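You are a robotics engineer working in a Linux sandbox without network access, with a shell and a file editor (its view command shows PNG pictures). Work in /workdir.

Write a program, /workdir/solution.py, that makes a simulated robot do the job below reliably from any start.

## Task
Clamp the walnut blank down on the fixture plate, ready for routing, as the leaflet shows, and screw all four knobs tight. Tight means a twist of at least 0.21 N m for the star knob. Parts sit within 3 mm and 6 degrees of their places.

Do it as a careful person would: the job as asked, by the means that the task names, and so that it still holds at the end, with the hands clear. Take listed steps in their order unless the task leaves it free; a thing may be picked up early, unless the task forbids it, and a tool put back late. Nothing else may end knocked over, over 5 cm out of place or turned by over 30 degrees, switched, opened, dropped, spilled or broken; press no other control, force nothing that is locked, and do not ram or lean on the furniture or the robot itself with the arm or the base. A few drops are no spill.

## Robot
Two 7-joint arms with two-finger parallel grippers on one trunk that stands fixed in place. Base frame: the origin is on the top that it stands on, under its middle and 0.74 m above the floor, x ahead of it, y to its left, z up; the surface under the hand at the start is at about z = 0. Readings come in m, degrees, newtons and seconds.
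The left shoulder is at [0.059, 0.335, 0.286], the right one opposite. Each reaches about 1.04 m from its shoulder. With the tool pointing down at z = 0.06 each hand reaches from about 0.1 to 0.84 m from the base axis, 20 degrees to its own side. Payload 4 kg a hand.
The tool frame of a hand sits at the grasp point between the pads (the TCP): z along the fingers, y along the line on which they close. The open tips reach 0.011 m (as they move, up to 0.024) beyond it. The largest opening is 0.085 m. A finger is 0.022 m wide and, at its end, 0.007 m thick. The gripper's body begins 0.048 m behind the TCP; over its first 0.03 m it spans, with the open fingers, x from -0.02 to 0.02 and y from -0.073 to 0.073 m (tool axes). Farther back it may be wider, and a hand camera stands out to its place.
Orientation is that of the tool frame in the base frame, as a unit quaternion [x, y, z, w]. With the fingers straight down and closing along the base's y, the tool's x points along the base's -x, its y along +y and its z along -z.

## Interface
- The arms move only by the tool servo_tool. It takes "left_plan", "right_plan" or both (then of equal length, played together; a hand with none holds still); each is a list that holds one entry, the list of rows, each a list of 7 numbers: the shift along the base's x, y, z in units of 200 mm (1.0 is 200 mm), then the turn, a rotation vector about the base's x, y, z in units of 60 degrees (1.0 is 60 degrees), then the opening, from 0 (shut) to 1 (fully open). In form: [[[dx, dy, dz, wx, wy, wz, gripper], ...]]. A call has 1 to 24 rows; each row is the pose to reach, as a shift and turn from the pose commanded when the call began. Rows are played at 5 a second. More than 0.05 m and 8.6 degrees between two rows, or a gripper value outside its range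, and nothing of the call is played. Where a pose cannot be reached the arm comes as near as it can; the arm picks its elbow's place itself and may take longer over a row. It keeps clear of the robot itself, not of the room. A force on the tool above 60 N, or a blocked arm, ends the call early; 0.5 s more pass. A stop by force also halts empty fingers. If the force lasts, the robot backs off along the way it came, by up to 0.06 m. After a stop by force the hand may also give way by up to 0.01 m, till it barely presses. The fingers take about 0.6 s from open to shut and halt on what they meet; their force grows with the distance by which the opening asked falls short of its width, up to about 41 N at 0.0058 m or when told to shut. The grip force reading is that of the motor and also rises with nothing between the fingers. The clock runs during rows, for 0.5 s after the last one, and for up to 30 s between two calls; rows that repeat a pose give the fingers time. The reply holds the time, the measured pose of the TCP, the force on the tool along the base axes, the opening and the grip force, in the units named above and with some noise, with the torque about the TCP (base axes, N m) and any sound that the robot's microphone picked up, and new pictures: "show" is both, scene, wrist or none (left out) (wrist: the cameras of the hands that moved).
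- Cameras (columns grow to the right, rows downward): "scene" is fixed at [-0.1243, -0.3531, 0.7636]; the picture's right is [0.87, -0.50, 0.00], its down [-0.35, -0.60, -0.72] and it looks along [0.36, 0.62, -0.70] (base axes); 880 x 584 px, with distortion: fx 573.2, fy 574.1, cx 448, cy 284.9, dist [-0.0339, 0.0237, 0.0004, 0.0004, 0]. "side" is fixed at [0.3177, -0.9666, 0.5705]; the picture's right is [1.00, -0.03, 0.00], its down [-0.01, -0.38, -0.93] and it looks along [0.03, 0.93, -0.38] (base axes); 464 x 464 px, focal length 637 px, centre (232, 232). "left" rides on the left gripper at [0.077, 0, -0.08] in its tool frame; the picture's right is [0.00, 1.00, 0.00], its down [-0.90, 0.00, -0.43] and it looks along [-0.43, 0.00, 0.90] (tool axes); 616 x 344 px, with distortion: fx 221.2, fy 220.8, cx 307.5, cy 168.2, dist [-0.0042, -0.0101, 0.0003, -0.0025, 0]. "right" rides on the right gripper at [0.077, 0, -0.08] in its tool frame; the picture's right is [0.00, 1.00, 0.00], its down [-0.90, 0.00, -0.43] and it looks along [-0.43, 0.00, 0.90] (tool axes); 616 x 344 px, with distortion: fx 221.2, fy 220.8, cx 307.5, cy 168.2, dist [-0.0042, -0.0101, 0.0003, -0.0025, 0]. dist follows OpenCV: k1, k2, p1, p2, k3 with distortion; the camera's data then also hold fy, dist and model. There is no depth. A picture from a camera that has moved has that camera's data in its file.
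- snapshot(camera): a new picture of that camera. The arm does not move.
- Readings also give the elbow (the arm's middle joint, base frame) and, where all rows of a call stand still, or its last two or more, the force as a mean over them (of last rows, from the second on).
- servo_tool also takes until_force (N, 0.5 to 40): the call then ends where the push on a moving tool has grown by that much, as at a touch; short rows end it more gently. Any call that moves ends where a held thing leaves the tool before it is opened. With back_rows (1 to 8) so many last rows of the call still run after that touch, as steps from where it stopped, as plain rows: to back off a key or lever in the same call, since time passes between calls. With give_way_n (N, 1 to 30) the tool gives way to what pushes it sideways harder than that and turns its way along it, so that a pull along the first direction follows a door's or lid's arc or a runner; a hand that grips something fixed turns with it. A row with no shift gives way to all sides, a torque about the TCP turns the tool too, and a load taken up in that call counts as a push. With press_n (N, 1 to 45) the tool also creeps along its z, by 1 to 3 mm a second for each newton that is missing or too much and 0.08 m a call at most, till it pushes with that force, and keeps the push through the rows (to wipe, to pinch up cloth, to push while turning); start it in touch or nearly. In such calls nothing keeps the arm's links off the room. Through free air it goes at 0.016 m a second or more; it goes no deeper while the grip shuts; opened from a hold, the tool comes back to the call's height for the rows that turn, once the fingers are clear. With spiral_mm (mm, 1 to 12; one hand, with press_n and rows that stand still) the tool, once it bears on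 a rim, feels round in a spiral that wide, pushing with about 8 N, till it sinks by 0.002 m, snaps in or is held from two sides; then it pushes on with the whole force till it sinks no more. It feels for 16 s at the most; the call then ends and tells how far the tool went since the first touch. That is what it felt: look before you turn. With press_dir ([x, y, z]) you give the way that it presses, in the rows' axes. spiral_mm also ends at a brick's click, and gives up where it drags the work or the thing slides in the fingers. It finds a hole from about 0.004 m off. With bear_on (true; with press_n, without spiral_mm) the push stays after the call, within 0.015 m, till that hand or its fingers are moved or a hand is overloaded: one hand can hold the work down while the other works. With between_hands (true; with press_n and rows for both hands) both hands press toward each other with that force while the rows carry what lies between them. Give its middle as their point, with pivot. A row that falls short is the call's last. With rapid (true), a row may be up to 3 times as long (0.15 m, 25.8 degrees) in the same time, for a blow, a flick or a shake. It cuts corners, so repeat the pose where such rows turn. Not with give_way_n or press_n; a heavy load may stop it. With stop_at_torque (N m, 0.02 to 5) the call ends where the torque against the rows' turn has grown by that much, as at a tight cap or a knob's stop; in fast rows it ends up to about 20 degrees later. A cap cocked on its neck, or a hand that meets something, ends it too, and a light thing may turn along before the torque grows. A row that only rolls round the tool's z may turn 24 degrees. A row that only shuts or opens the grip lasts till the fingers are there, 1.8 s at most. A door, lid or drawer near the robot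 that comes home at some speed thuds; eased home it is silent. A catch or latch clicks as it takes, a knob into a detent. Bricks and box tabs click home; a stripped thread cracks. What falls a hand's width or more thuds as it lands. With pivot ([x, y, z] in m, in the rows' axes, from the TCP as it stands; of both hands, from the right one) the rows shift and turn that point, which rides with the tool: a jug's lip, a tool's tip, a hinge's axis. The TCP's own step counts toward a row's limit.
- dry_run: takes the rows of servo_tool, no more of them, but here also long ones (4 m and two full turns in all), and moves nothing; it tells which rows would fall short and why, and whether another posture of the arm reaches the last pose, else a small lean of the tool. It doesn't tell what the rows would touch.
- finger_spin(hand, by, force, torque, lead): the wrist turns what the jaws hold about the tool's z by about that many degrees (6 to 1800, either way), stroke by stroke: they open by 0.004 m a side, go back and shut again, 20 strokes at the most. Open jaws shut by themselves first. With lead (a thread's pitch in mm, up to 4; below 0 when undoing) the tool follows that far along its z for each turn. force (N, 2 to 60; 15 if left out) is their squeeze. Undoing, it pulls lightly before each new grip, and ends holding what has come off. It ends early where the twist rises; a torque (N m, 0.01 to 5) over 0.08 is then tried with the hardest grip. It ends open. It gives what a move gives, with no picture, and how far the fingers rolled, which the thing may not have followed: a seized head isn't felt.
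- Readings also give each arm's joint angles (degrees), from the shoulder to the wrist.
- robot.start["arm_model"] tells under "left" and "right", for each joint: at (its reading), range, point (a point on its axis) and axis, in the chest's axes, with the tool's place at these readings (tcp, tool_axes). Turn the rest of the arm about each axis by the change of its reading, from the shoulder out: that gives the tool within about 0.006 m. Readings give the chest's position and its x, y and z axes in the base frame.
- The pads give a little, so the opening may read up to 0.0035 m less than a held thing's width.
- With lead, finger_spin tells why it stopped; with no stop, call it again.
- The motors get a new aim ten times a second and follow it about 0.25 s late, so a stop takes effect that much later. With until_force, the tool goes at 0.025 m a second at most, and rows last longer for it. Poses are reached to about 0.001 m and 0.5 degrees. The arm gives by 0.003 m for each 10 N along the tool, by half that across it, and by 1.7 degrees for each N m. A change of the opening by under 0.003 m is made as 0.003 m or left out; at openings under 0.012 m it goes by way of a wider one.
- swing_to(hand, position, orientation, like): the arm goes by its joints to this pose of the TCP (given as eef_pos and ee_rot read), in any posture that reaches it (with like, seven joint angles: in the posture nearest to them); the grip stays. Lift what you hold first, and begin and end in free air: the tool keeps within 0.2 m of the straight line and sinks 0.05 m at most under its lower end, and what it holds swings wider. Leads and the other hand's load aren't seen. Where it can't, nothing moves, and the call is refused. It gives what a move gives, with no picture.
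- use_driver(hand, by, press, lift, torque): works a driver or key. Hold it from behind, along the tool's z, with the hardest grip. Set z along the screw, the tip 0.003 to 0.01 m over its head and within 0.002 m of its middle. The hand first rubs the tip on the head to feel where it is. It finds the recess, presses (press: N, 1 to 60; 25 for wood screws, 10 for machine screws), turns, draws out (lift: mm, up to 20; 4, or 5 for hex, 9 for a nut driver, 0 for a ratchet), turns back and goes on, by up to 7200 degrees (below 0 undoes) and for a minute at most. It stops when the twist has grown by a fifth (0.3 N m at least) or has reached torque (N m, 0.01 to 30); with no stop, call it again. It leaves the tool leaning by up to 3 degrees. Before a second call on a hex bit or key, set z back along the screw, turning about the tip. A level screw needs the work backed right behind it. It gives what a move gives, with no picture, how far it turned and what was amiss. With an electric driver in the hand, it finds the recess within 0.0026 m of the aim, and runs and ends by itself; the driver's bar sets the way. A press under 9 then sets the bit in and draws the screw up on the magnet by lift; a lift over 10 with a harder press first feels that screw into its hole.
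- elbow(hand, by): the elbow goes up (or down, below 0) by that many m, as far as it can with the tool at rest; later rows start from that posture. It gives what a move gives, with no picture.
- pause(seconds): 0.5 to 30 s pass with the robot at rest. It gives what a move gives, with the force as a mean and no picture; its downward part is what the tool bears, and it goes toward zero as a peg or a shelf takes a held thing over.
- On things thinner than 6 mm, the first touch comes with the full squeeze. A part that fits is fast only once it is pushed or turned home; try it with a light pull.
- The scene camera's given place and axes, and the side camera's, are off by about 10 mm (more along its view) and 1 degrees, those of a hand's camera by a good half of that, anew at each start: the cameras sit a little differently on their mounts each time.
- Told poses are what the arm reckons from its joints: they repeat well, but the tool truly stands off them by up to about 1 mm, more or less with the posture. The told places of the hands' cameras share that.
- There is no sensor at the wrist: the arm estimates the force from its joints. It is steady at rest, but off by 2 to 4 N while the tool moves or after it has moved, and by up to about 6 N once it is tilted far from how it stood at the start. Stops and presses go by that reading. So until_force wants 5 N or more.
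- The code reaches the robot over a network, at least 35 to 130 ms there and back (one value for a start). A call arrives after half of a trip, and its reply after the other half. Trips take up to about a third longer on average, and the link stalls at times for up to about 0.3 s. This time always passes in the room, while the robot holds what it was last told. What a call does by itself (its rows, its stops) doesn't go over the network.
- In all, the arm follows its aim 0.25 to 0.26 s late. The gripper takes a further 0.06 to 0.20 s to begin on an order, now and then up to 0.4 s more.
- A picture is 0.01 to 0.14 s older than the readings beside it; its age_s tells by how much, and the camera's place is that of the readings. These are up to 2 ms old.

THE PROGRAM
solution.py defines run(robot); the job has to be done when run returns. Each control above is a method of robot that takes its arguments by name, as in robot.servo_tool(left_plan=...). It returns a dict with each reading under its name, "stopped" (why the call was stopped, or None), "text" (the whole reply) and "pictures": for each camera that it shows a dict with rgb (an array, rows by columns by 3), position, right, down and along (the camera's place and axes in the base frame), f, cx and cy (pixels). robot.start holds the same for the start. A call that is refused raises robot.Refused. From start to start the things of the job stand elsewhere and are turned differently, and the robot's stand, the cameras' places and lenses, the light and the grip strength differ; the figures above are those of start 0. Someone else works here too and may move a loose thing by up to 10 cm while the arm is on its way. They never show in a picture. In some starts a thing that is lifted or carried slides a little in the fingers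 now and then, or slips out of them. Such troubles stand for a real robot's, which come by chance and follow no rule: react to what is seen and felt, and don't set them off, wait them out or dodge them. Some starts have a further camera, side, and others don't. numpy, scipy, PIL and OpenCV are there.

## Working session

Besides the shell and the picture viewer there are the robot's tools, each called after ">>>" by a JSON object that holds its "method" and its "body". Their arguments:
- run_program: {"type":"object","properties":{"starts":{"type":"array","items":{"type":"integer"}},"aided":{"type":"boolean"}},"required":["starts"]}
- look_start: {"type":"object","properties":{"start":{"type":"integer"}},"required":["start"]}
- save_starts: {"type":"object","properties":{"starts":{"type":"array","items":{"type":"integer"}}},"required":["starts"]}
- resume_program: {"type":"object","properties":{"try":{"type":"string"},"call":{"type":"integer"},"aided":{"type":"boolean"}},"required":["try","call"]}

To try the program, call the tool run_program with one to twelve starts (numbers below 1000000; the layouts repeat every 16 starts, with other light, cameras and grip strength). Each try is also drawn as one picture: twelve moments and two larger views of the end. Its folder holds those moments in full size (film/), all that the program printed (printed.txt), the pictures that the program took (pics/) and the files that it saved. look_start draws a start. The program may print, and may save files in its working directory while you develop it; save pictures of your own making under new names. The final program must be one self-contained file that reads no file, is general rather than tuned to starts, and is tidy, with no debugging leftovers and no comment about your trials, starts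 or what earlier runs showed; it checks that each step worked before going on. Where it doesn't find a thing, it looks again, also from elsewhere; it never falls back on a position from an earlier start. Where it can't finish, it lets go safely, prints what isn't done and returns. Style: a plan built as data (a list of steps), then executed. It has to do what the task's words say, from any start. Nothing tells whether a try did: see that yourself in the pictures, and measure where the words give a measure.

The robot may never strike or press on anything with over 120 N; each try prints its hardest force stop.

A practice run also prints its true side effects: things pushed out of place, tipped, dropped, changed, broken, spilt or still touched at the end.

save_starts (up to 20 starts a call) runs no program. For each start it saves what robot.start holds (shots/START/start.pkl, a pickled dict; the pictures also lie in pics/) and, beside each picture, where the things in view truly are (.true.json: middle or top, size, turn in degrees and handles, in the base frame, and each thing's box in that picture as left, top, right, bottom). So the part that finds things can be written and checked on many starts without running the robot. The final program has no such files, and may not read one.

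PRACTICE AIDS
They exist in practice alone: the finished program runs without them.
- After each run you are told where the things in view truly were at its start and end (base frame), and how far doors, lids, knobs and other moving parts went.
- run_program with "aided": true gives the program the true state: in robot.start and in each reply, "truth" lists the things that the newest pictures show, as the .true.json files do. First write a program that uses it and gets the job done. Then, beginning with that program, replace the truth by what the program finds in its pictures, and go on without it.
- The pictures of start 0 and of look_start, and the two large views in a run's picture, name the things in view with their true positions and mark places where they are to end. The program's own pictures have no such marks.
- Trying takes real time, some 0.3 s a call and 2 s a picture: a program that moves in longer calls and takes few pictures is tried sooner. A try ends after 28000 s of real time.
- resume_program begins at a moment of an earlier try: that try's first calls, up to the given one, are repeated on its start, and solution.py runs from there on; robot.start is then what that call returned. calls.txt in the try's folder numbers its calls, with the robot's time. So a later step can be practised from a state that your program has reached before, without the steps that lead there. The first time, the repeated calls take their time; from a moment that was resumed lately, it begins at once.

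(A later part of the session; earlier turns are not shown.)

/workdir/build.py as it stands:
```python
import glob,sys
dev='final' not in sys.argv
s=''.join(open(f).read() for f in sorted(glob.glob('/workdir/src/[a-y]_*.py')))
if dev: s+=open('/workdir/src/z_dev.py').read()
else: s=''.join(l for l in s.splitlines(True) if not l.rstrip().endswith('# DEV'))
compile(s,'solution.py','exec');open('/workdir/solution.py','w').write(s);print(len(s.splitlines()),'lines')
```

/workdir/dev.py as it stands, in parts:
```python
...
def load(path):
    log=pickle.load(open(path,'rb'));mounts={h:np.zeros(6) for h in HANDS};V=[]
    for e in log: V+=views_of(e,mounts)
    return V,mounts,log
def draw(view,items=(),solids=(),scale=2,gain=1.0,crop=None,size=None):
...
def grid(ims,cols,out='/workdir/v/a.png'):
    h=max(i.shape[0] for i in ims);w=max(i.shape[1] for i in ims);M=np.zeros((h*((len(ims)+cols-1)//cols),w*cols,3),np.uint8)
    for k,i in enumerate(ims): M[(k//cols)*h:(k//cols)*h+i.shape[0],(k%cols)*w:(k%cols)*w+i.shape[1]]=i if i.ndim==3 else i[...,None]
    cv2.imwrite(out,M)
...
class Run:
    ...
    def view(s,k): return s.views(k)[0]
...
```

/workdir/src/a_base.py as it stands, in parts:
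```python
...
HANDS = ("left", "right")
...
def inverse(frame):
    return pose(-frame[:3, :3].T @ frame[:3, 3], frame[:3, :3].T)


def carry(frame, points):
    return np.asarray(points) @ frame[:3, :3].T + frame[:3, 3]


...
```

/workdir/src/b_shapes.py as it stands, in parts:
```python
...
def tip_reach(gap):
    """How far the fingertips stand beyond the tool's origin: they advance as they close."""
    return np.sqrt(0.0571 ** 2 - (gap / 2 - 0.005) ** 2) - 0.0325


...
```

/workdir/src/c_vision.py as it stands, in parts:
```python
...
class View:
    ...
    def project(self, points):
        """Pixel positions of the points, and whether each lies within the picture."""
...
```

View /workdir/v/a.png

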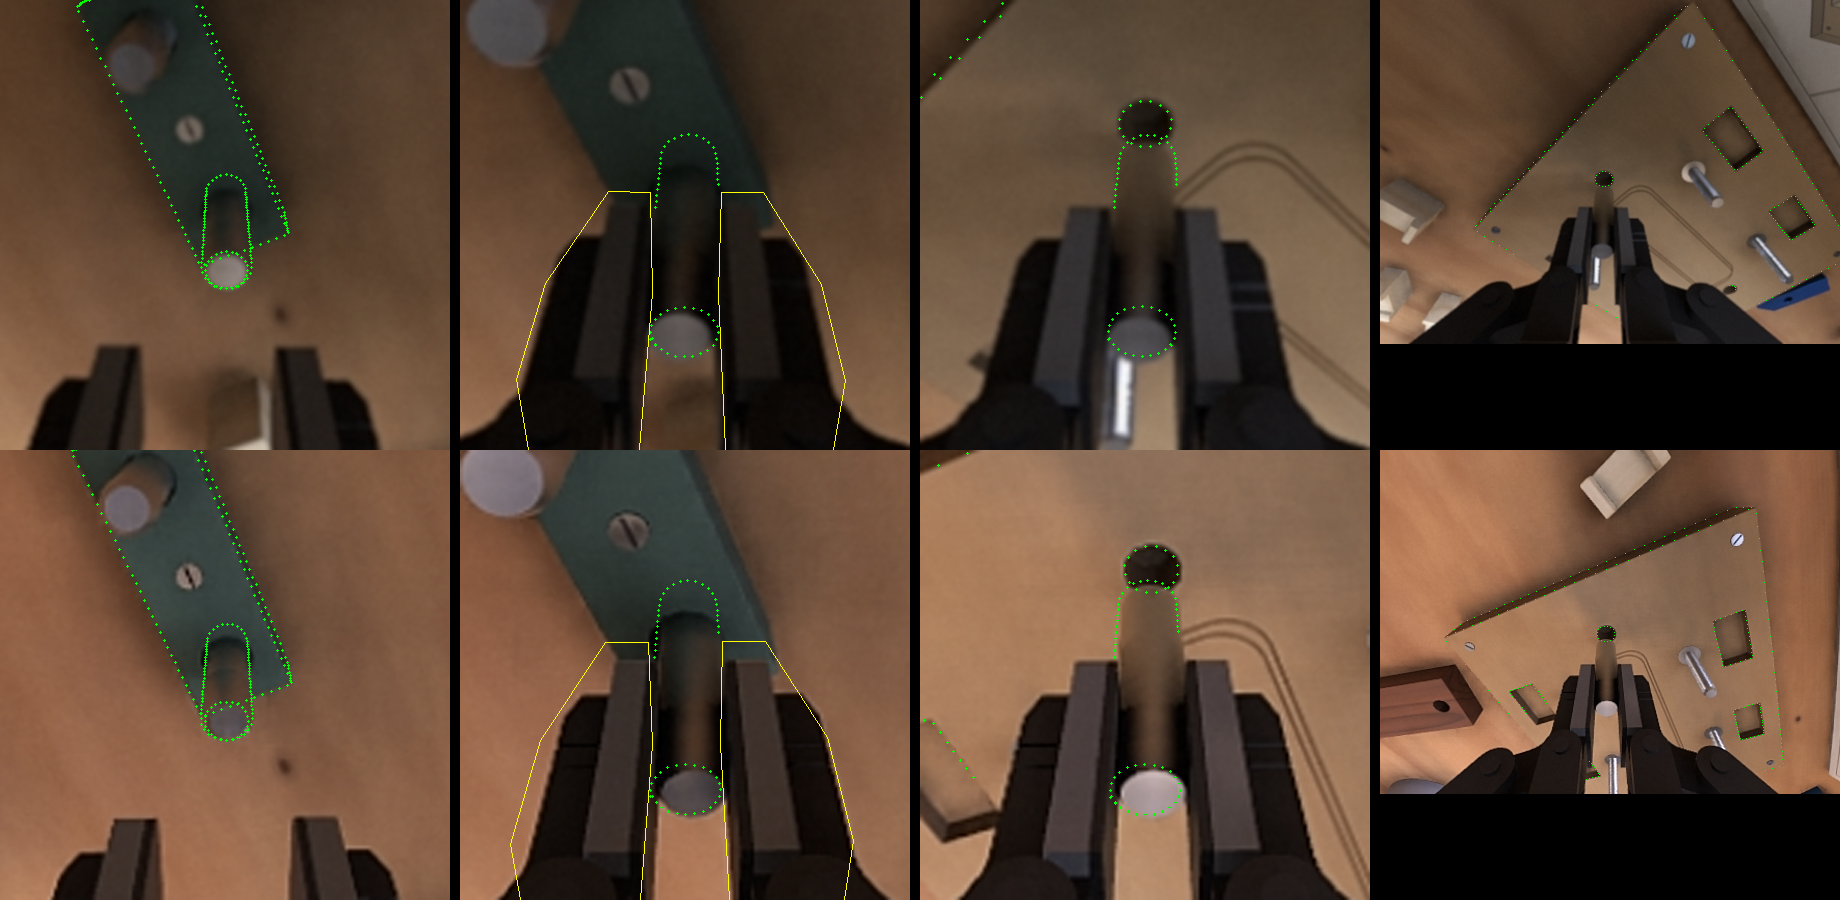

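```bash
cd /workdir && python3 - <<'E'
from dev import *
cal=pickle.load(open('cal.pkl','rb'))
for s in cal: print(s,{h:cal[s][0][h]*[1e3,1e3,1e3,57,57,57] for h in HANDS})
ims=[]
for name,ks in (('010_start1',(8,18,25)),('010_start9',(7,19,26))):
    R=Run(name)
    for k in ks:
        k=min(R.calls,key=lambda c:abs(c-k));v=R.view(k);print(k,v.hand,v.gap,(inverse(v.tool)@v.told)[:3,3]*1000,(inverse(v.tool)@v.camera)[:3,3]*1000)
        tip=carry(v.tool,[0.011,v.gap/2,tip_reach(v.gap)])
        ims.append(draw(v,[],v.fingers[4:5]+v.fingers[:1],crop=(v.project(tip)[0]+[10,35],60),size=420,gain=1.4))
grid(ims,3)
E
```

```text
17 {'left': array([ 3.41,  2.35,  3.37,  0.02,  0.09, -0.58]), 'right': array([-2.29, -2.01,  2.4 ,  0.22, -0.35, -0.01])}
26 {'left': array([ 0.67,  1.94,  1.26, -0.22,  0.43, -0.  ]), 'right': array([-2.45,  0.8 , -7.09,  0.41,  0.47, -0.19])}
30 {'left': array([ -5.13,   5.63, -10.82,   0.33,  -0.04,   0.25]), 'right': array([ 0.01,  2.35, -5.27, -0.06, -0.78, -0.32])}
21 {'left': array([-0.7 , -2.49,  5.96,  0.41, -0.12,  0.22]), 'right': array([ 0.24,  1.82, -0.77, -0.35,  0.75, -1.06])}
0 {'left': array([0., 0., 0., 0., 0., 0.]), 'right': array([0., 0., 0., 0., 0., 0.])}
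1 {'left': array([0., 0., 0., 0., 0., 0.]), 'right': array([0., 0., 0., 0., 0., 0.])}
2 {'left': array([0., 0., 0., 0., 0., 0.]), 'right': array([0., 0., 0., 0., 0., 0.])}
3 {'left': array([0., 0., 0., 0., 0., 0.]), 'right': array([0., 0., 0., 0., 0., 0.])}
4 {'left': array([0., 0., 0., 0., 0., 0.]), 'right': array([0., 0., 0., 0., 0., 0.])}
5 {'left': array([0., 0., 0., 0., 0., 0.]), 'right': array([0., 0., 0., 0., 0., 0.])}
6 {'left': array([0., 0., 0., 0., 0., 0.]), 'right': array([0., 0., 0., 0., 0., 0.])}
7 {'left': array([0., 0., 0., 0., 0., 0.]), 'right': array([0., 0., 0., 0., 0., 0.])}
8 {'left': array([0., 0., 0., 0., 0., 0.]), 'right': array([0., 0., 0., 0., 0., 0.])}
9 {'left': array([0., 0., 0., 0., 0., 0.]), 'right': array([0., 0., 0., 0., 0., 0.])}
10 {'left': array([0., 0., 0., 0., 0., 0.]), 'right': array([0., 0., 0., 0., 0., 0.])}
11 {'left': array([0., 0., 0., 0., 0., 0.]), 'right': array([0., 0., 0., 0., 0., 0.])}
12 {'left': array([0., 0., 0., 0., 0., 0.]), 'right': array([0., 0., 0., 0., 0., 0.])}
13 {'left': array([0., 0., 0., 0., 0., 0.]), 'right': array([0., 0., 0., 0., 0., 0.])}
14 {'left': array([0., 0., 0., 0., 0., 0.]), 'right': array([0., 0., 0., 0., 0., 0.])}
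15 {'left': array([0., 0., 0., 0., 0., 0.]), 'right': array([0., 0., 0., 0., 0., 0.])}
8 left 0.0852 [ 78.37  -0.28 -80.12] [ 82.54  -0.67 -69.16]
18 right 0.0852 [ 76.62   0.42 -80.22] [ 73.8    2.27 -67.99]
25 right 0.022 [ 77.39  -0.34 -80.03] [ 74.56   1.49 -67.8 ]
7 left 0.0851 [ 75.72   1.38 -80.49] [ 73.12   3.63 -78.87]
19 right 0.0851 [ 77.61   0.23 -80.13] [ 75.48   1.   -64.59]
26 right 0.0216 [ 76.61   0.55 -80.05] [ 74.49   1.31 -64.5 ]
```

View /workdir/v/a.png

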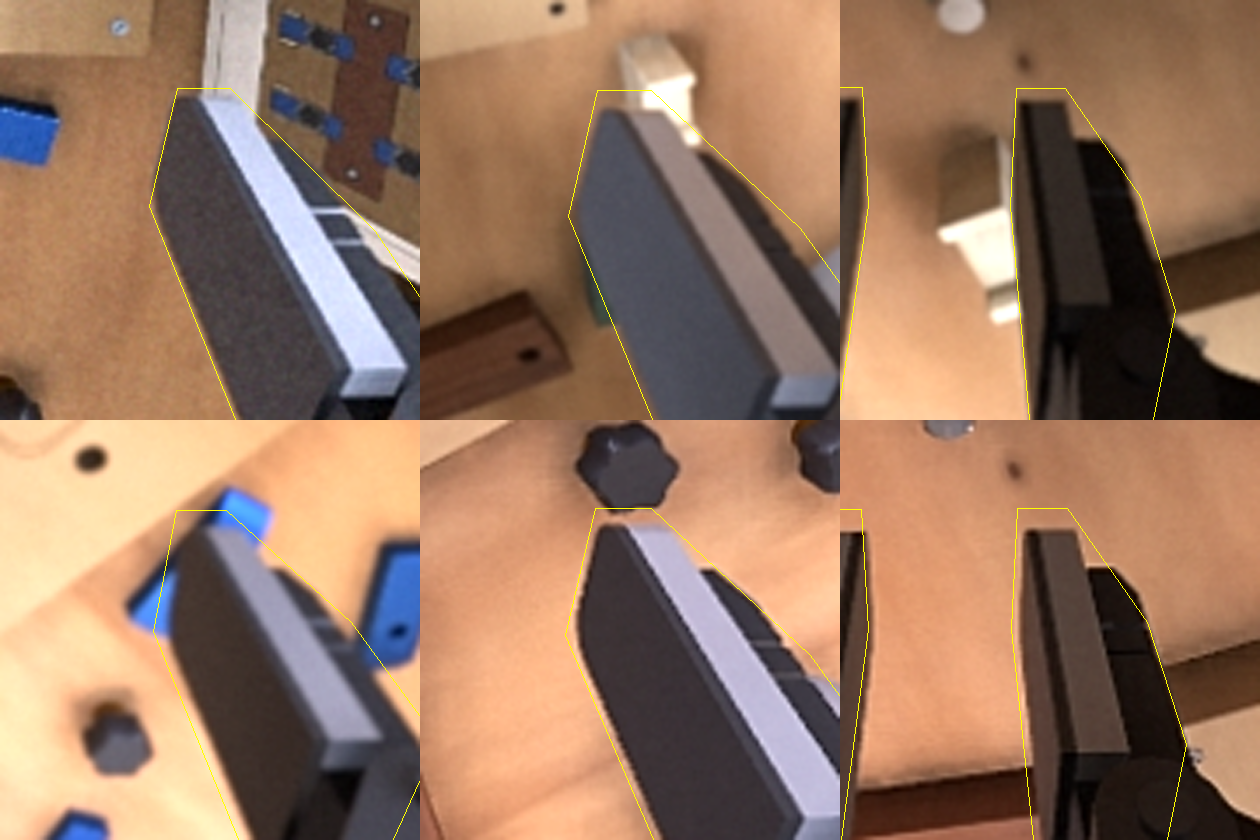

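```bash
cd /workdir && wc -l src/*.py dev.py build.py && cat src/a_base.py src/b_shapes.py
```

```text
  157 src/a_base.py
  222 src/b_shapes.py
  225 src/c_vision.py
  184 src/d_find.py
  121 src/e_room.py
   90 src/f_arms.py
  124 src/g_grasps.py
  215 src/h_planner.py
   79 src/i_bench.py
  246 src/j_job.py
   29 src/z_dev.py
   76 dev.py
    6 build.py
 1774 total
"""Clamp the walnut blank on the fixture plate: pins, blank, heel blocks, straps, knobs.

Poses are 4x4 matrices in the base frame, lengths are metres, and angles are
radians unless a name or a comment says degrees.
"""
import functools
import itertools
from dataclasses import dataclass, field

import cv2
import numpy as np
from scipy.optimize import least_squares
from scipy.spatial import ConvexHull
from scipy.spatial.transform import Rotation

MM = 0.001
DEG = np.pi / 180
HANDS = ("left", "right")
UP = np.array([0.0, 0.0, 1.0])


class Trouble(Exception):
    """A step did not go as planned."""


# ---------------------------------------------------------------- poses

def pose(position=(0, 0, 0), rotation=None):
    out = np.eye(4)
    out[:3, 3] = position
    if rotation is not None:
        out[:3, :3] = rotation
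    return out


def turn(vector):
    return Rotation.from_rotvec(vector).as_matrix()


def turn_vector(rotation):
    return Rotation.from_matrix(rotation).as_rotvec()


def flat_pose(x, y, z=0.0, yaw=0.0):
    return pose((x, y, z), turn(UP * yaw))


def inverse(frame):
    return pose(-frame[:3, :3].T @ frame[:3, 3], frame[:3, :3].T)


def carry(frame, points):
    return np.asarray(points) @ frame[:3, :3].T + frame[:3, 3]


def shifted(frame, by):
    return pose(frame[:3, 3] + by, frame[:3, :3])


def raised(frame, height):
    return shifted(frame, UP * height)


def nudged(frame, step):
    """The frame after a small shift and turn (six numbers) along its own axes."""
    return frame @ pose(step[:3], turn(step[3:]))


def difference(frame, other):
    """The six numbers that nudge frame onto other."""
    between = inverse(frame) @ other
    return np.r_[between[:3, 3], turn_vector(between[:3, :3])]


def flat_distance(a, b):
    return float(np.linalg.norm(a[:2, 3] - b[:2, 3]))


def unit(vectors):
    return vectors / np.maximum(np.linalg.norm(vectors, axis=-1, keepdims=True), 1e-12)


def wrap(angle):
    return (angle + np.pi) % (2 * np.pi) - np.pi


def pointing_down(yaw, tilt=0.0):
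    """Tool axes with the fingers down, turned about the upright and leaning about the closing line."""
    return turn(UP * yaw) @ turn([0, tilt, 0]) @ np.diag([-1.0, 1.0, -1.0])


# ---------------------------------------------------------------- kinematics

class Chain:
    """The joints of one arm, solved for many poses at once with the elbow upright."""

    FREE = [0, 1, 3, 4, 5, 6]

    def __init__(self, model, chest):
        self.home = np.radians(model["at"])
        self.limits = np.radians(model["range"])
        self.points = np.array(model["point"]) + chest
        self.axes = unit(np.array(model["axis"]))
        axes = Rotation.from_matrix(np.array(model["tool_axes"]).T).as_matrix()
        self.tool = pose(np.array(model["tcp"]) + chest, axes)
        self.shoulder = np.r_[self.points[0, :2], self.points[1, 2]]
        self.upper = np.linalg.norm(self.points[3] - self.points[1])
        self.fore = np.linalg.norm(self.points[5] - self.points[3])
        self.hand = np.linalg.norm(self.tool[:3, 3] - self.points[5])

    def forward(self, joints):
        """Tool poses, and each joint's point and axis, for rows of joint angles."""
        joints = np.atleast_2d(joints)
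        frame = np.tile(np.eye(4), (len(joints), 1, 1))
        points, axes = [], []
        for k, (point, axis) in enumerate(zip(self.points, self.axes)):
            points.append(frame[:, :3, :3] @ point + frame[:, :3, 3])
            axes.append(frame[:, :3, :3] @ axis)
            step = np.tile(np.eye(4), (len(joints), 1, 1))
            step[:, :3, :3] = turn(np.outer(joints[:, k] - self.home[k], axis))
            step[:, :3, 3] = point - step[:, :3, :3] @ point
            frame = frame @ step
        return frame @ self.tool, np.stack(points, 1), np.stack(axes, 1)

    def links(self, joints):
        """The foot, shoulder, elbow, wrist and a point over the palm, for rows of joint angles."""
        tools, points, _ = self.forward(joints)
        foot = points[:, 0] * [1, 1, 0]
        return np.stack([foot, points[:, 1], points[:, 3], points[:, 5], tools[:, :3, 3] - 0.1 * tools[:, :3, 2]], 1)

    def solve(self, tools):
        """Joint angles for the tool poses, and how far (radians) each stays inside its limits."""
        tools = np.asarray(tools).reshape(-1, 4, 4)
        wrist = tools[:, :3, 3] - self.hand * tools[:, :3, 2] - self.shoulder
        reach = np.clip(np.linalg.norm(wrist, axis=1), 0.15, self.upper + self.fore - 0.002)
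        bend = np.arccos((reach ** 2 - self.upper ** 2 - self.fore ** 2) / (2 * self.upper * self.fore))
        lean = np.arctan2(np.hypot(wrist[:, 0], wrist[:, 1]), wrist[:, 2])
        joints = np.zeros((len(tools), 7))
        joints[:, 0] = np.arctan2(wrist[:, 1], wrist[:, 0]) * self.axes[0, 2]
        joints[:, 1] = lean - np.arctan2(self.fore * np.sin(bend), self.upper + self.fore * np.cos(bend))
        joints[:, 3] = bend
        joints[:, 5] = np.maximum(np.pi - joints[:, 1] - bend, 0.5)
        now, _, axes = self.forward(joints)
        sine = np.sum(np.cross(now[:, :3, 0], tools[:, :3, 0]) * axes[:, 6], 1)
        joints[:, 6] = np.arctan2(sine, np.sum(now[:, :3, 0] * tools[:, :3, 0], 1))
        for _ in range(10):
            now, points, axes = self.forward(joints)
            miss = np.c_[tools[:, :3, 3] - now[:, :3, 3],
                         turn_vector(tools[:, :3, :3] @ now[:, :3, :3].transpose(0, 2, 1))]
            slopes = np.concatenate([np.cross(axes, now[:, None, :3, 3] - points), axes], 2)[:, self.FREE]
            normal = slopes @ slopes.transpose(0, 2, 1) + 1e-5 * np.eye(6)
            step = np.linalg.solve(normal, slopes @ miss[..., None])[..., 0]
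            joints[:, self.FREE] += np.clip(step, -0.5, 0.5)
        joints = wrap(joints)
        room = np.minimum(joints - self.limits[:, 0], self.limits[:, 1] - joints).min(1)
        room = np.minimum(room, np.minimum(joints[:, 3], joints[:, 5]) - 15 * DEG)
        return joints, np.where(np.linalg.norm(miss, axis=1) < 1e-3, room, -1.0)


# ---------------------------------------------------------------- shapes

class Solid:
    """A convex body: the points p with planes @ (p, 1) <= 0."""

    def __init__(self, corners, planes=None):
        self.corners = np.asarray(corners, float).reshape(-1, 3)
        if planes is None:
            planes = np.unique(ConvexHull(self.corners).equations.round(6), axis=0)
        self.planes = planes
        self.middle = (self.corners.min(0) + self.corners.max(0)) / 2
        self.radius = np.linalg.norm(self.corners - self.middle, axis=1).max()

    def at(self, frame):
        return Solid(carry(frame, self.corners), self.planes @ inverse(frame))

    def distance(self, points):
        """A lower bound of the distance, below zero inside."""
        return (points @ self.planes[:, :3].T + self.planes[:, 3]).max(-1)

    def crossing(self, starts, steps, grow=0.0):
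        """Where the lines start + t * step enter and leave, as values of t."""
        outside = starts @ self.planes[:, :3].T + self.planes[:, 3] - grow
        rate = steps @ self.planes[:, :3].T
        rate = np.where(np.abs(rate) < 1e-9, 1e-9, rate)
        t = -outside / rate
        return np.where(rate < 0, t, -np.inf).max(-1), np.where(rate > 0, t, np.inf).min(-1)

    def hides(self, eye, points, grow=0.0):
        rays, hidden = points - eye, np.zeros(len(points), bool)
        along = np.clip(rays @ (self.middle - eye) / np.sum(rays * rays, 1), 0, 1)
        near = np.sum((eye + along[:, None] * rays - self.middle) ** 2, 1) < (self.radius + 2 * MM) ** 2
        if near.any():
            enter, leave = self.crossing(eye, rays[near], grow)
            hidden[near] = (enter < leave) & (enter < 1) & (leave > 0)
        return hidden


class Shape:
    """Points along a thing's edges, with the faces that meet there, and its convex bodies."""

    def __init__(self, slack=0.4 * MM):
        self.rows, self.solids, self.slack = [], [], slack

    def edge(self, a, b, face, other, spacing, dark_inside=False):
        count = max(1, round(np.linalg.norm(b - a) / spacing))
        weight = np.linalg.norm(b - a) / count
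        for t in (np.arange(count) + 0.5) / count:
            self.rows.append(np.r_[a + t * (b - a), unit(b - a), face, other, dark_inside, weight])

    def loft(self, rings, spacing=2.5 * MM, solid=True):
        """A body through the rings, each of them anticlockwise seen from the next."""
        rings = np.asarray(rings, float)
        ahead = np.roll(rings, -1, 1)
        axis = unit(np.cross(rings[0], ahead[0]).sum(0))
        faces = unit(np.cross(ahead[1:] - rings[:-1], rings[1:] - ahead[:-1]))
        bands = np.concatenate([np.broadcast_to(-axis, rings[:1].shape), faces,
                                np.broadcast_to(axis, rings[:1].shape)])
        for i, k in itertools.product(range(len(rings)), range(rings.shape[1])):
            self.edge(rings[i, k], ahead[i, k], bands[i, k], bands[i + 1, k], spacing)
            if i:
                self.edge(rings[i - 1, k], rings[i, k], faces[i - 1, k - 1], faces[i - 1, k], spacing)
        if solid:
            self.solids.append(Solid(rings))
        return self

    def opening(self, ring, spacing=2.5 * MM):
        """The rim of a dark hollow, anticlockwise seen from outside."""
        ahead = np.roll(ring, -1, 0)
        face = unit(np.cross(ring, ahead).sum(0))
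        for a, b in zip(ring, ahead):
            self.edge(a, b, face, face, spacing, True)
        return self

    def finish(self):
        rows = np.array(self.rows)
        self.points, self.tangents = rows[:, 0:3], rows[:, 3:6]
        self.faces, self.others = rows[:, 6:9], rows[:, 9:12]
        self.hollow, self.lengths = rows[:, 12] > 0, rows[:, 13]
        self.crease = np.sum(self.faces * self.others, 1) < 0.6
        self.corners = np.vstack([solid.corners for solid in self.solids])
        self.middle = (self.corners.min(0) + self.corners.max(0)) / 2
        self.radius = np.linalg.norm(self.corners - self.middle, axis=1).max()
        return self

    def at(self, frame):
        return [solid.at(frame) for solid in self.solids]

    def outline(self, eye):
        """The edge points seen from eye (in the shape's frame), and which of them lie on its contour."""
        sight = eye - self.points
        front, other = np.sum(self.faces * sight, 1) > 0, np.sum(self.others * sight, 1) > 0
        contour = front != other
        chosen = np.flatnonzero(contour | (front & other & (self.crease | self.hollow)))
        for solid in self.solids:
            chosen = chosen[~solid.hides(eye, self.points[chosen], -self.slack)]
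        return chosen, contour[chosen]


def circle(radius, z, x=0.0, y=0.0, count=24, lobe=0.0):
    """A ring given in millimetres; lobe is the height of its six waves."""
    angles = np.arange(count) * 2 * np.pi / count
    radii = radius + lobe * np.cos(6 * angles)
    return np.c_[x + radii * np.cos(angles), y + radii * np.sin(angles), np.full(count, z)] * MM


def oblong(half_x, half_y, z, x=0.0, y=0.0):
    return np.array([[x + i * half_x, y + j * half_y, z] for i, j in ((1, 1), (-1, 1), (-1, -1), (1, -1))]) * MM


def slab(half_x, half_y, low, high, x=0.0, y=0.0):
    return [oblong(half_x, half_y, z, x, y) for z in (low, high)]


def extruded(profile, half_width):
    """Two rings from an anticlockwise (x, z) profile in millimetres, drawn along y."""
    return [np.array([[x, y, z] for x, z in profile]) * MM for y in (half_width, -half_width)]


# Sizes in millimetres, in the plate's frame: x runs along the straps, y along the blank.
PLATE_TOP, PIN_DEPTH, POCKET_DEPTH, STUD_TOP, BLANK_HEIGHT, STRAP_HEIGHT = 24, 14, 7, 61.5, 19, 12
PIN_Y, STUD_X, STUD_Y, POCKET_X = 84, 48, 45, 80
HOLDER_PINS, HOLDER_FLOOR = 26, 4
CORNERS = ((1, 1), (-1, -1), (1, -1), (-1, 1))


def plate_shape():
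    shape = Shape().loft(slab(104.7, 124.8, 0, PLATE_TOP), 7 * MM)
    for i, j in CORNERS:
        shape.opening(oblong(10.6, 20.6, PLATE_TOP, i * POCKET_X, j * STUD_Y), 3.5 * MM)
        shape.solids.append(Solid([circle(4.3, z, i * STUD_X, j * STUD_Y, 10) for z in (PLATE_TOP, STUD_TOP)]))
    for j in (1, -1):
        shape.opening(circle(6.2, PLATE_TOP, 0, j * PIN_Y, 16))
    return shape.finish()


def blank_shape():
    shape = Shape().loft(slab(100, 28, 0, BLANK_HEIGHT), 4 * MM)
    for x in (PIN_Y, -PIN_Y):
        shape.opening(circle(6.5, BLANK_HEIGHT, x, 0, 16)).opening(circle(6.5, 0, x, 0, 16)[::-1])
    return shape.finish()


def block_shape():
    half = [(18.5, 0), (20, 1.5), (20, 33), (14.5, 33), (12.8, 31), (12.8, 26)]
    shape = Shape().loft(extruded(half + [(-x, z) for x, z in half[::-1]], 10), 2 * MM, solid=False)
    shape.solids = [Solid(slab(20, 10, 0, 26)), Solid(slab(3.3, 10, 20, 33, 16.7)), Solid(slab(3.3, 10, 20, 33, -16.7))]
    shape.slack = 1.2 * MM
    return shape.finish()


def strap_shape():
    """The origin is under the hole, and the nose points along x."""
    shape = Shape().loft(extruded([(-44, 0), (31, 0), (31, 4), (17, STRAP_HEIGHT), (-44, STRAP_HEIGHT)], 12))
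    return shape.opening(circle(4.7, STRAP_HEIGHT, count=14)).opening(circle(4.7, 0, count=14)[::-1]).finish()


def knob_shape():
    head = [circle(radius, z, count=48, lobe=lobe)
            for radius, z, lobe in ((13, 11.5, 0), (15.4, 13, 1.3), (15.4, 24, 1.3), (13, 27, 1.2))]
    shape = Shape(1.3 * MM).loft(head, solid=False).loft([circle(9, 0), circle(9, 11.5)])
    shape.solids.append(Solid([ring[np.isin(np.arange(48) % 8, (0, 1, 7))] for ring in head]))
    return shape.finish()


def pin_shape():
    return Shape().loft([circle(r, z) for r, z in ((5, 0), (6, 1.5), (6, 48.5), (5, 50))], 2 * MM).finish()


def holder_shape():
    return Shape().loft(slab(40, 14, 0, 17)).finish()


def leaflet_shape():
    """The origin is in the middle of the lower edge, and the sheet leans back along x."""
    return Shape().loft(extruded([(0, 0), (193, 0), (147, 264), (144, 265)], 211), 8 * MM).finish()


SHAPES = {"plate": plate_shape(), "blank": blank_shape(), "block": block_shape(), "strap": strap_shape(),
          "knob": knob_shape(), "pin": pin_shape(), "holder": holder_shape(), "leaflet": leaflet_shape()}


# ---------------------------------------------------------------- the robot's own shape

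OPEN = 0.085


def tip_reach(gap):
    """How far the fingertips stand beyond the tool's origin: they advance as they close."""
    return np.sqrt(0.0571 ** 2 - (gap / 2 - 0.005) ** 2) - 0.0325


def finger_solids(gap):
    """The fingers and their links in the tool's frame."""
    half, tip = gap / 2 / MM, tip_reach(gap) / MM
    crank = 63 + 0.14 * half
    outlines = [(11, [(half, tip), (half + 7, tip), (half + 13, tip - 22), (half + 13, tip - 38), (half, tip - 38)]),
                (13.5, [(half + 2, tip - 38), (half + 14, tip - 34), (half + 31, tip - 47), (half + 31, tip - 57),
                        (half + 2, tip - 52)]),
                (19.5, [(half + 2, tip - 44), (half + 12, tip - 42), (20, -82), (6, -76)]),
                (13.5, [(half + 19, tip - 53), (half + 31, tip - 48), (crank + 4, -76), (crank, -95), (30, -95)])]
    return [Solid(np.array([[x, side * y, z] for x in (width, -width) for y, z in outline]) * MM)
            for side in (1, -1) for width, outline in outlines]


def rod(a, b, radius):
    """An eight-sided body round the line from a to b."""
    along = unit(b - a)
    across = unit(np.cross(along, [0.6, 0.64, 0.48]))
    ring = turn(np.outer(np.arange(8) * np.pi / 4, along)) @ across * radius * 1.08
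    return Solid(np.vstack([a + ring, b + ring]))


PALM = Solid(np.vstack([oblong(20, 30, -64), oblong(31, 38, -84), circle(40, -110, count=12), circle(42, -150, count=12)]))
HOUSINGS = [Solid(slab(17, 22, -118, -72, 90)), Solid(slab(25, 12, -140, -105, 60)), Solid(slab(19, 22, -148, -98, -57)),
            Solid(slab(24, 46, -195, -145, 64)), Solid([circle(46, z, count=12) for z in (-150, -350)])]
MAST = (np.array([0.0, 0.0, 0.1]), np.array([-0.18, 0.0, 0.8]), 0.02)
TRUNK = [Solid([circle(48, 0, count=16), circle(48, 50, count=16)]), Solid(slab(35, 30, 50, 90)),
         Solid(slab(88, 26, 82, 104, -18)), rod(*MAST)]
ARM_RADIUS = 0.05
```

```bash
cd /workdir && cat src/j_job.py src/z_dev.py
```

```text
# ---------------------------------------------------------------- the job

class Job:
    """The actions that the plan's steps name."""

    def __init__(self, robot):
        self.arms, self.bench = Arms(robot), Bench()
        self.planner = Planner(self.arms, self.bench)
        self.bench.feet = [self.arms.chains[hand].shoulder[:2] for hand in HANDS]
        self.views = [self.arms.view(hand) for hand in HANDS]
        self.bench.cameras = {view.hand: inverse(view.tool) @ view.told for view in self.views}
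        self.active, self.held = "left", None

    # -- getting about

    def park(self, hand):
        park = self.planner.parks[hand]
        if flat_distance(self.arms.tool(hand), park) > 0.01:
            self.arms.move(hand, self.planner.route(hand, park))

    def take_turn(self, hand):
        self.park(HANDS[hand == "left"])
        self.active = hand

    def look_at(self, spot, distance, hands=HANDS, earlier=()):
        """A picture of the spot by whichever of the hands gets the better one, or None."""
        choices = [(hand, *self.planner.vantage(hand, spot, distance, earlier)) for hand in hands]
        hand, tool, cost = min(choices, key=lambda choice: choice[2] + 3 * (choice[0] != self.active))
        note("  vantage", hand, tool[:3, 3] * 1000, cost)  # DEV
        if not np.isfinite(cost):
            return None
        self.take_turn(hand)
        self.arms.opening[hand] = OPEN
        return self.arms.look(hand, self.planner.route(hand, tool))

    # -- finding things

    def find_plate(self):
        arms, bench = self.arms, self.bench
        for hand, side in (("right", -1), ("left", 1)):
            arms.swing(hand, pose((0.3, side * 0.36, 0.36), pointing_down(np.pi, 15 * DEG)))
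            self.views.append(arms.look(hand))
        bench.plate = find_plate(self.views)
        for hand, x, y in (("left", 0.3, 0.1), ("left", 0.3, 0.42), ("right", 0.3, -0.1), ("right", 0.3, -0.42)):
            if bench.plate is None:
                self.views.append(arms.look(hand, [pose((x, y, 0.34), pointing_down(np.pi, 15 * DEG))]))
                bench.plate = find_plate(self.views[-1:])
        if bench.plate is None:
            raise Trouble("the fixture plate is not in sight")
        bench.plates = dict.fromkeys(HANDS, bench.plate)
        bench.map_room(self.views)
        self.planner.choose_parks()

    def survey(self, hand):
        """Calibrate the hand's camera on the plate, then look over that hand's side of the bench."""
        bench, views, sightings, doubt = self.bench, [], [], np.inf
        for distance in (0.3, 0.27, 0.3, 0.26, 0.34, 0.3):
            view = self.look_at(raised(bench.plate, PLATE_TOP * MM)[:3, 3], distance, [hand], [v.tool for v in views])
            if view is None:
                continue
            views.append(view)
            seen = sight_plate(view, bench.plate, 0.03, np.arange(-2, 3, 2) * DEG)
            note("  sighting", seen.support, seen.visible, seen.pose[:3, 3] * 1000)  # DEV
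            if seen.support > 0.65 and seen.visible > 0.45:
                sightings.append((view.told, seen))
                mount, bench.plates[hand], doubt = calibrate(sightings, bench.plate)
                note("  calibrated", hand, mount * [1e3, 1e3, 1e3, 57, 57, 57], bench.plates[hand][:3, 3] * 1000, yaw_of(bench.plates[hand]), doubt * 1000)  # DEV
            if len(sightings) >= 4 and doubt < 0.6 * MM:
                break
        if doubt > 2 * MM:
            raise Trouble(f"the {hand} camera gets no good view of the plate")
        self.arms.mounts[hand] = mount
        if hand == "left":
            bench.plate = bench.plates[hand]
        for x, y in ((0.1, 0.3), (-0.15, 0.3), (-0.2, 0.0), (-0.15, -0.3), (0.0, -0.45), (0.15, -0.33)):
            spot = bench.plate[:3, 3] + [x, y, 0]
            if (spot[1] > 0.05) == (hand == "left"):
                views.append(self.look_at(spot, 0.37, [hand]))
        self.views += [view for view in views if view]

    def find_parts(self):
        bench = self.bench
        bench.map_room(self.views)
        for kind in ("strap", "knob", "blank", "pin", "block"):
            bench.find(kind, self.views)
        for view in self.views:
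            bench.clutter.add(view, bench.solids(), bench.walls)
        for kind in COUNTS:
            self.look_for(kind)

    def look_for(self, kind, near=None):
        """Look for the missing parts of that kind: first near a point, then all round the plate."""
        bench, views = self.bench, []
        spots = [(near * [1, 1, 0], distance) for distance in (0.24, 0.32)] if near is not None else []
        spots += [(bench.plate[:3, 3] + [x, y, 0], 0.27) for y in (0.3, 0.0, -0.3) for x in (-0.18, 0.0, 0.18)]
        for spot, distance in spots:
            if not bench.missing(kind):
                return
            view = self.look_at(spot, distance, earlier=[view.tool for view in views[-1:]])
            if view:
                views.append(view)
                bench.find(kind, views[-2:])
        if bench.missing(kind):
            raise Trouble(f"a {kind} is not in sight")

    # -- handling parts

    def assemble(self, kind):
        """Bring one part of that kind to a free slot."""
        trouble = None
        for _ in range(10):
            try:
                self.look_for(kind)
                move = self.planner.next_move(kind, self.active)
                note(" move", kind, move.take.hand, move.thing.middle * 1000, "->", (move.goal.pose if isinstance(move.goal, Slot) else move.goal)[:3, 3] * 1000, "cost %.1f" % move.cost, "lean", [round(np.degrees(np.arccos(-t[2, 2]))) for t in [move.take.tool(move.thing.pose)]], move.take.grasp.width, move.take.opening)  # DEV
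                grip = self.pick(move)
                self.put(move, grip)
                if isinstance(move.goal, Slot):
                    return
            except Trouble as error:
                trouble = error
                note(" TROUBLE", error)  # DEV
                if self.held: raise  # DEV
        raise trouble or Trouble(f"the {kind} did not get to its place")

    def pick(self, move):
        """Take the part and lift it. Returns its pose in the tool's frame."""
        arms, bench, thing, hold = self.arms, self.bench, move.thing, move.take
        hand, before = hold.hand, Thing(thing.kind, thing.pose)
        self.take_turn(hand)
        arms.opening[hand] = hold.opening
        view = arms.look(hand, self.planner.route(hand, raised(hold.tool(thing.pose), HOVER)))
        if not bench.refit(thing, view):
            bench.things.remove(thing)
            bench.find(thing.kind, [view])
            self.look_for(thing.kind, before.middle)
            raise Trouble(f"the {thing.kind} is no longer where it was")
        if abs(difference(before.pose, thing.pose)[5]) > 20 * DEG:
            raise Trouble(f"the {thing.kind} lies the other way round")
        tool = hold.tool(thing.pose)
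        arms.move(hand, [raised(tool, HOVER), raised(tool, 0.045)], 0.02)
        stopped = arms.move(hand, [tool], 0.005, rest=1, until_force=10)
        note("   at grasp", difference(tool, arms.tool(hand)) * [1e3, 1e3, 1e3, 57, 57, 57])  # DEV
        if stopped or np.linalg.norm(arms.tool(hand)[:3, 3] - tool[:3, 3]) > 2.5 * MM:
            self.planner.failed.append((hand, tool))
            arms.move(hand, [raised(arms.tool(hand), HOVER)], 0.02)
            raise Trouble(f"the fingers did not get round the {thing.kind}")
        arms.set_opening(hand, 0.0, look=True)
        grip = inverse(arms.tool(hand)) @ thing.pose
        note("   gap", arms.gap(hand) * 1000, hold.grasp.width * 1000)  # DEV
        if not -4.5 * MM < arms.gap(hand) - hold.grasp.width < 2.5 * MM:
            arms.set_opening(hand, hold.opening)
            arms.move(hand, [raised(arms.tool(hand), HOVER)], 0.02)
            raise Trouble(f"the fingers did not close on the {thing.kind}")
        self.held = thing
        seen = fit(thing.shape, thing.pose, [arms.view(hand)], spread(1.5, 1.5, 0.3, 0.2, 0.2, 2), None, bench.solids(thing), (3, 2, 1.5))
        note("   closed", seen.support, seen.visible, difference(inverse(grip), inverse(seen.pose) @ arms.tool(hand)) * [1e3, 1e3, 1e3, 57, 57, 57])  # DEV
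        grip = self.centred(grip, hold)
        arms.move(hand, spaced([arms.tool(hand), raised(arms.tool(hand), 0.018)], 0.006, 1), 0.006 if thing.kind == "pin" else 0.02)
        return grip

    @staticmethod
    def centred(grip, hold):
        """The part's pose in the tool's frame once the pads have squared and centred it."""
        planned = inverse(hold.tool(np.eye(4)))
        off = difference(np.eye(4), grip @ inverse(planned))
        return nudged(np.eye(4), off * [1, 0, 1, 0, 1, 0]) @ planned

    def in_hand(self, view, thing, grip):
        """The part's pose in the tool's frame as the view shows it."""
        axes = nudged(view.tool, np.r_[0, 0, tip_reach(view.gap) - 0.008, 0, 0, 0])
        seen = fit(thing.shape, view.tool @ grip, [view], spread(1.5, 0.5, 1.0, 0.5, 1.5, 0.5), axes, (), (4, 3, 2, 1.5))
        note("   in hand", "%.2f %.2f" % (seen.support, seen.visible), difference(axes, seen.pose @ inverse(view.tool @ grip) @ axes) * [1e3, 1e3, 1e3, 57, 57, 57])  # DEV
        return inverse(view.tool) @ seen.pose

    def put(self, move, grip):
        arms, bench, thing, hold, slot = self.arms, self.bench, move.thing, move.leave, move.goal
        hand, seating = hold.hand, isinstance(move.goal, Slot)
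        relabel = move.take.symmetry @ inverse(hold.symmetry)
        grip = grip @ relabel
        goal, entry = (bench.plates[hand] @ slot.pose, slot.entry) if seating else (slot, 0.0)
        load = carry(grip, np.vstack([thing.shape.points[::4], thing.shape.corners]))
        view = arms.look(hand, self.planner.route(hand, raised(goal @ inverse(grip), entry + 0.014), thing, load))
        seen_grip = self.in_hand(view, thing, grip)
        if seating:
            blockers = bench.solids(thing)[5:] + thing.shape.at(view.tool @ grip)
            seen = fit(SHAPES["plate"], bench.plates[hand], [view], spread(1, 1, 0.4, 0.1, 0.1, 0.2), goal, blockers, (3, 2, 1.5))
            note("   plate", "%.2f %.2f" % (seen.support, seen.visible), difference(goal, seen.pose @ slot.pose) * [1e3, 1e3, 1e3, 57, 57, 57])  # DEV
            goal = shifted(goal, ((seen.pose @ slot.pose)[:3, 3] - goal[:3, 3]) * [1, 1, 0])
        tool = goal @ inverse(grip)
        arms.move(hand, [raised(tool, entry + 0.01), raised(tool, entry + 0.005)], 0.005, rest=1)
        note("   above", difference(raised(tool, entry + 0.005), arms.tool(hand)) * [1e3, 1e3, 1e3, 57, 57, 57])  # DEV
        if thing.kind == "knob" and seating:
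            self.screw(hand, tool, entry)
        else:
            stopped = arms.move(hand, [raised(tool, entry + 0.004), raised(tool, -0.0015)], 0.0025, until_force=9)
            short = arms.tool(hand)[2, 3] - tool[2, 3]
            note("   down", stopped, difference(tool, arms.tool(hand)) * [1e3, 1e3, 1e3, 57, 57, 57], arms.reading[hand + "_ft_force"])  # DEV
            if short > 2 * MM:
                arms.call("servo_tool", **{hand + "_plan": [[[0, 0, 0, 0, 0, 0, 0]] * 4]}, press_n=10, spiral_mm=3, press_dir=[0, 0, -1], show="wrist")
                note("   spiral", arms.reading["stopped"], difference(tool, arms.tool(hand)) * [1e3, 1e3, 1e3, 57, 57, 57], arms.reading["text"][:300])  # DEV
                if arms.tool(hand)[2, 3] - tool[2, 3] > 2 * MM:
                    raise Trouble(f"the {thing.kind} does not go home")
        arms.set_opening(hand, hold.opening)
        self.held, thing.pose = None, goal
        view = arms.look(hand, [raised(arms.tool(hand), 0.05)], 0.02)
        seen = fit(thing.shape, goal, [view], spread(2, 2, 2, 2, 2, 3 if thing.kind != "knob" else 30), None, bench.solids(thing), (3, 2, 1.5))
        note("   placed", "%.2f %.2f" % (seen.support, seen.visible), difference(goal, seen.pose) * [1e3, 1e3, 1e3, 57, 57, 57])  # DEV
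        if seating:
            slot.thing = thing

    def screw(self, hand, tool, entry):
        arms = self.arms
        stopped = arms.move(hand, [raised(tool, entry + 0.004), raised(tool, -0.0015)], 0.0015, until_force=6)
        note("   touch", stopped, difference(tool, arms.tool(hand)) * [1e3, 1e3, 1e3, 57, 57, 57], arms.reading[hand + "_ft_force"])  # DEV
        for _ in range(4):
            arms.call("finger_spin", hand=hand, by=1800, lead=1.25, torque=0.3, force=20)
            note("   spin", (arms.tool(hand)[:3, 3] - tool[:3, 3]) * 1000, arms.reading["t"], arms.reading["text"])  # DEV
            if arms.reading["stopped"]:
                break

    def finish(self):
        for hand in (self.active, HANDS[self.active == "left"]):
            self.park(hand)


PLAN = ([("find the fixture plate", Job.find_plate, ())]
        + [(f"survey the bench with the {hand} hand", Job.survey, (hand,)) for hand in HANDS]
        + [("find the parts", Job.find_parts, ())]
        + [(f"fit {kind} {number} of {count}", Job.assemble, (kind,))
           for kind, count in COUNTS.items() for number in range(1, count + 1)]
        + [("take the hands away", Job.finish, ())])


def run(robot):
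    job = Job(robot)
    for number, (words, action, arguments) in enumerate(PLAN):
        note("STEP", words, job.arms.reading["t"]); checkpoint(job, number)  # DEV
        try:
            action(job, *arguments)
        except Trouble as trouble:
            print(f"Stopped: {trouble}. Not done: {', '.join(step[0] for step in PLAN[number:])}.")
            return
    print("The blank is clamped and all four knobs are tight.")


import pickle, time, traceback
np.set_printoptions(precision=2, suppress=True, linewidth=170)
_TRACE = []
def yaw_of(P): return round(float(np.degrees(np.arctan2(P[1, 0], P[0, 0]))), 1)
def note(*a):
    with open("notes.txt", "a") as f: print("#%d" % len(_TRACE), *[round(float(x), 2) if isinstance(x, (float, np.floating)) else x for x in a], file=f)
def trace(arms, control, arguments):
    r = dict(arms.reading); r["pictures"] = {k: {a: b for a, b in p.items() if a != "rgb"} for k, p in r.get("pictures", {}).items()}
    r["control"], r["arguments"], r["cpu"] = control, arguments, time.process_time()
    _TRACE.append(r)
    if r["stopped"] or "sound" in r["text"].lower(): note("      call", control, r["stopped"], [l for l in r["text"].split("\n") if "sound" in l.lower()])
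def checkpoint(job, number):
    b = job.bench
    state = dict(call=len(_TRACE), number=number, mounts={h: m.copy() for h, m in job.arms.mounts.items()}, plate=b.plate, plates=dict(b.plates), walls=b.walls,
                 leaflet=b.leaflet and b.leaflet.pose, holder=b.holder and b.holder.pose, things=[(t.kind, t.pose) for t in b.things],
                 slots=[b.things.index(s.thing) if s.thing else None for s in b.slots], parks=job.planner.parks, active=job.active, opening=dict(job.arms.opening),
                 clutter=np.packbits((b.clutter.votes[..., 0] == 0) & (b.clutter.votes[..., 1] >= 2)))
    _STATES.append(state)
_STATES = []
_run = run
def run(robot):
    t = time.time()
    try: _run(robot)
    except Exception: note(traceback.format_exc()); print(traceback.format_exc()[-600:])
    finally:
        start = dict(robot.start); start["pictures"] = {k: {a: b for a, b in p.items() if a != "rgb"} for k, p in start["pictures"].items()}
        pickle.dump((start, _TRACE, _STATES), open("trace.pkl", "wb")); print("real %.0f cpu %.0f sim %.0f" % (time.time() - t, time.process_time(), _TRACE[-1]["t"] if _TRACE else 0))
```

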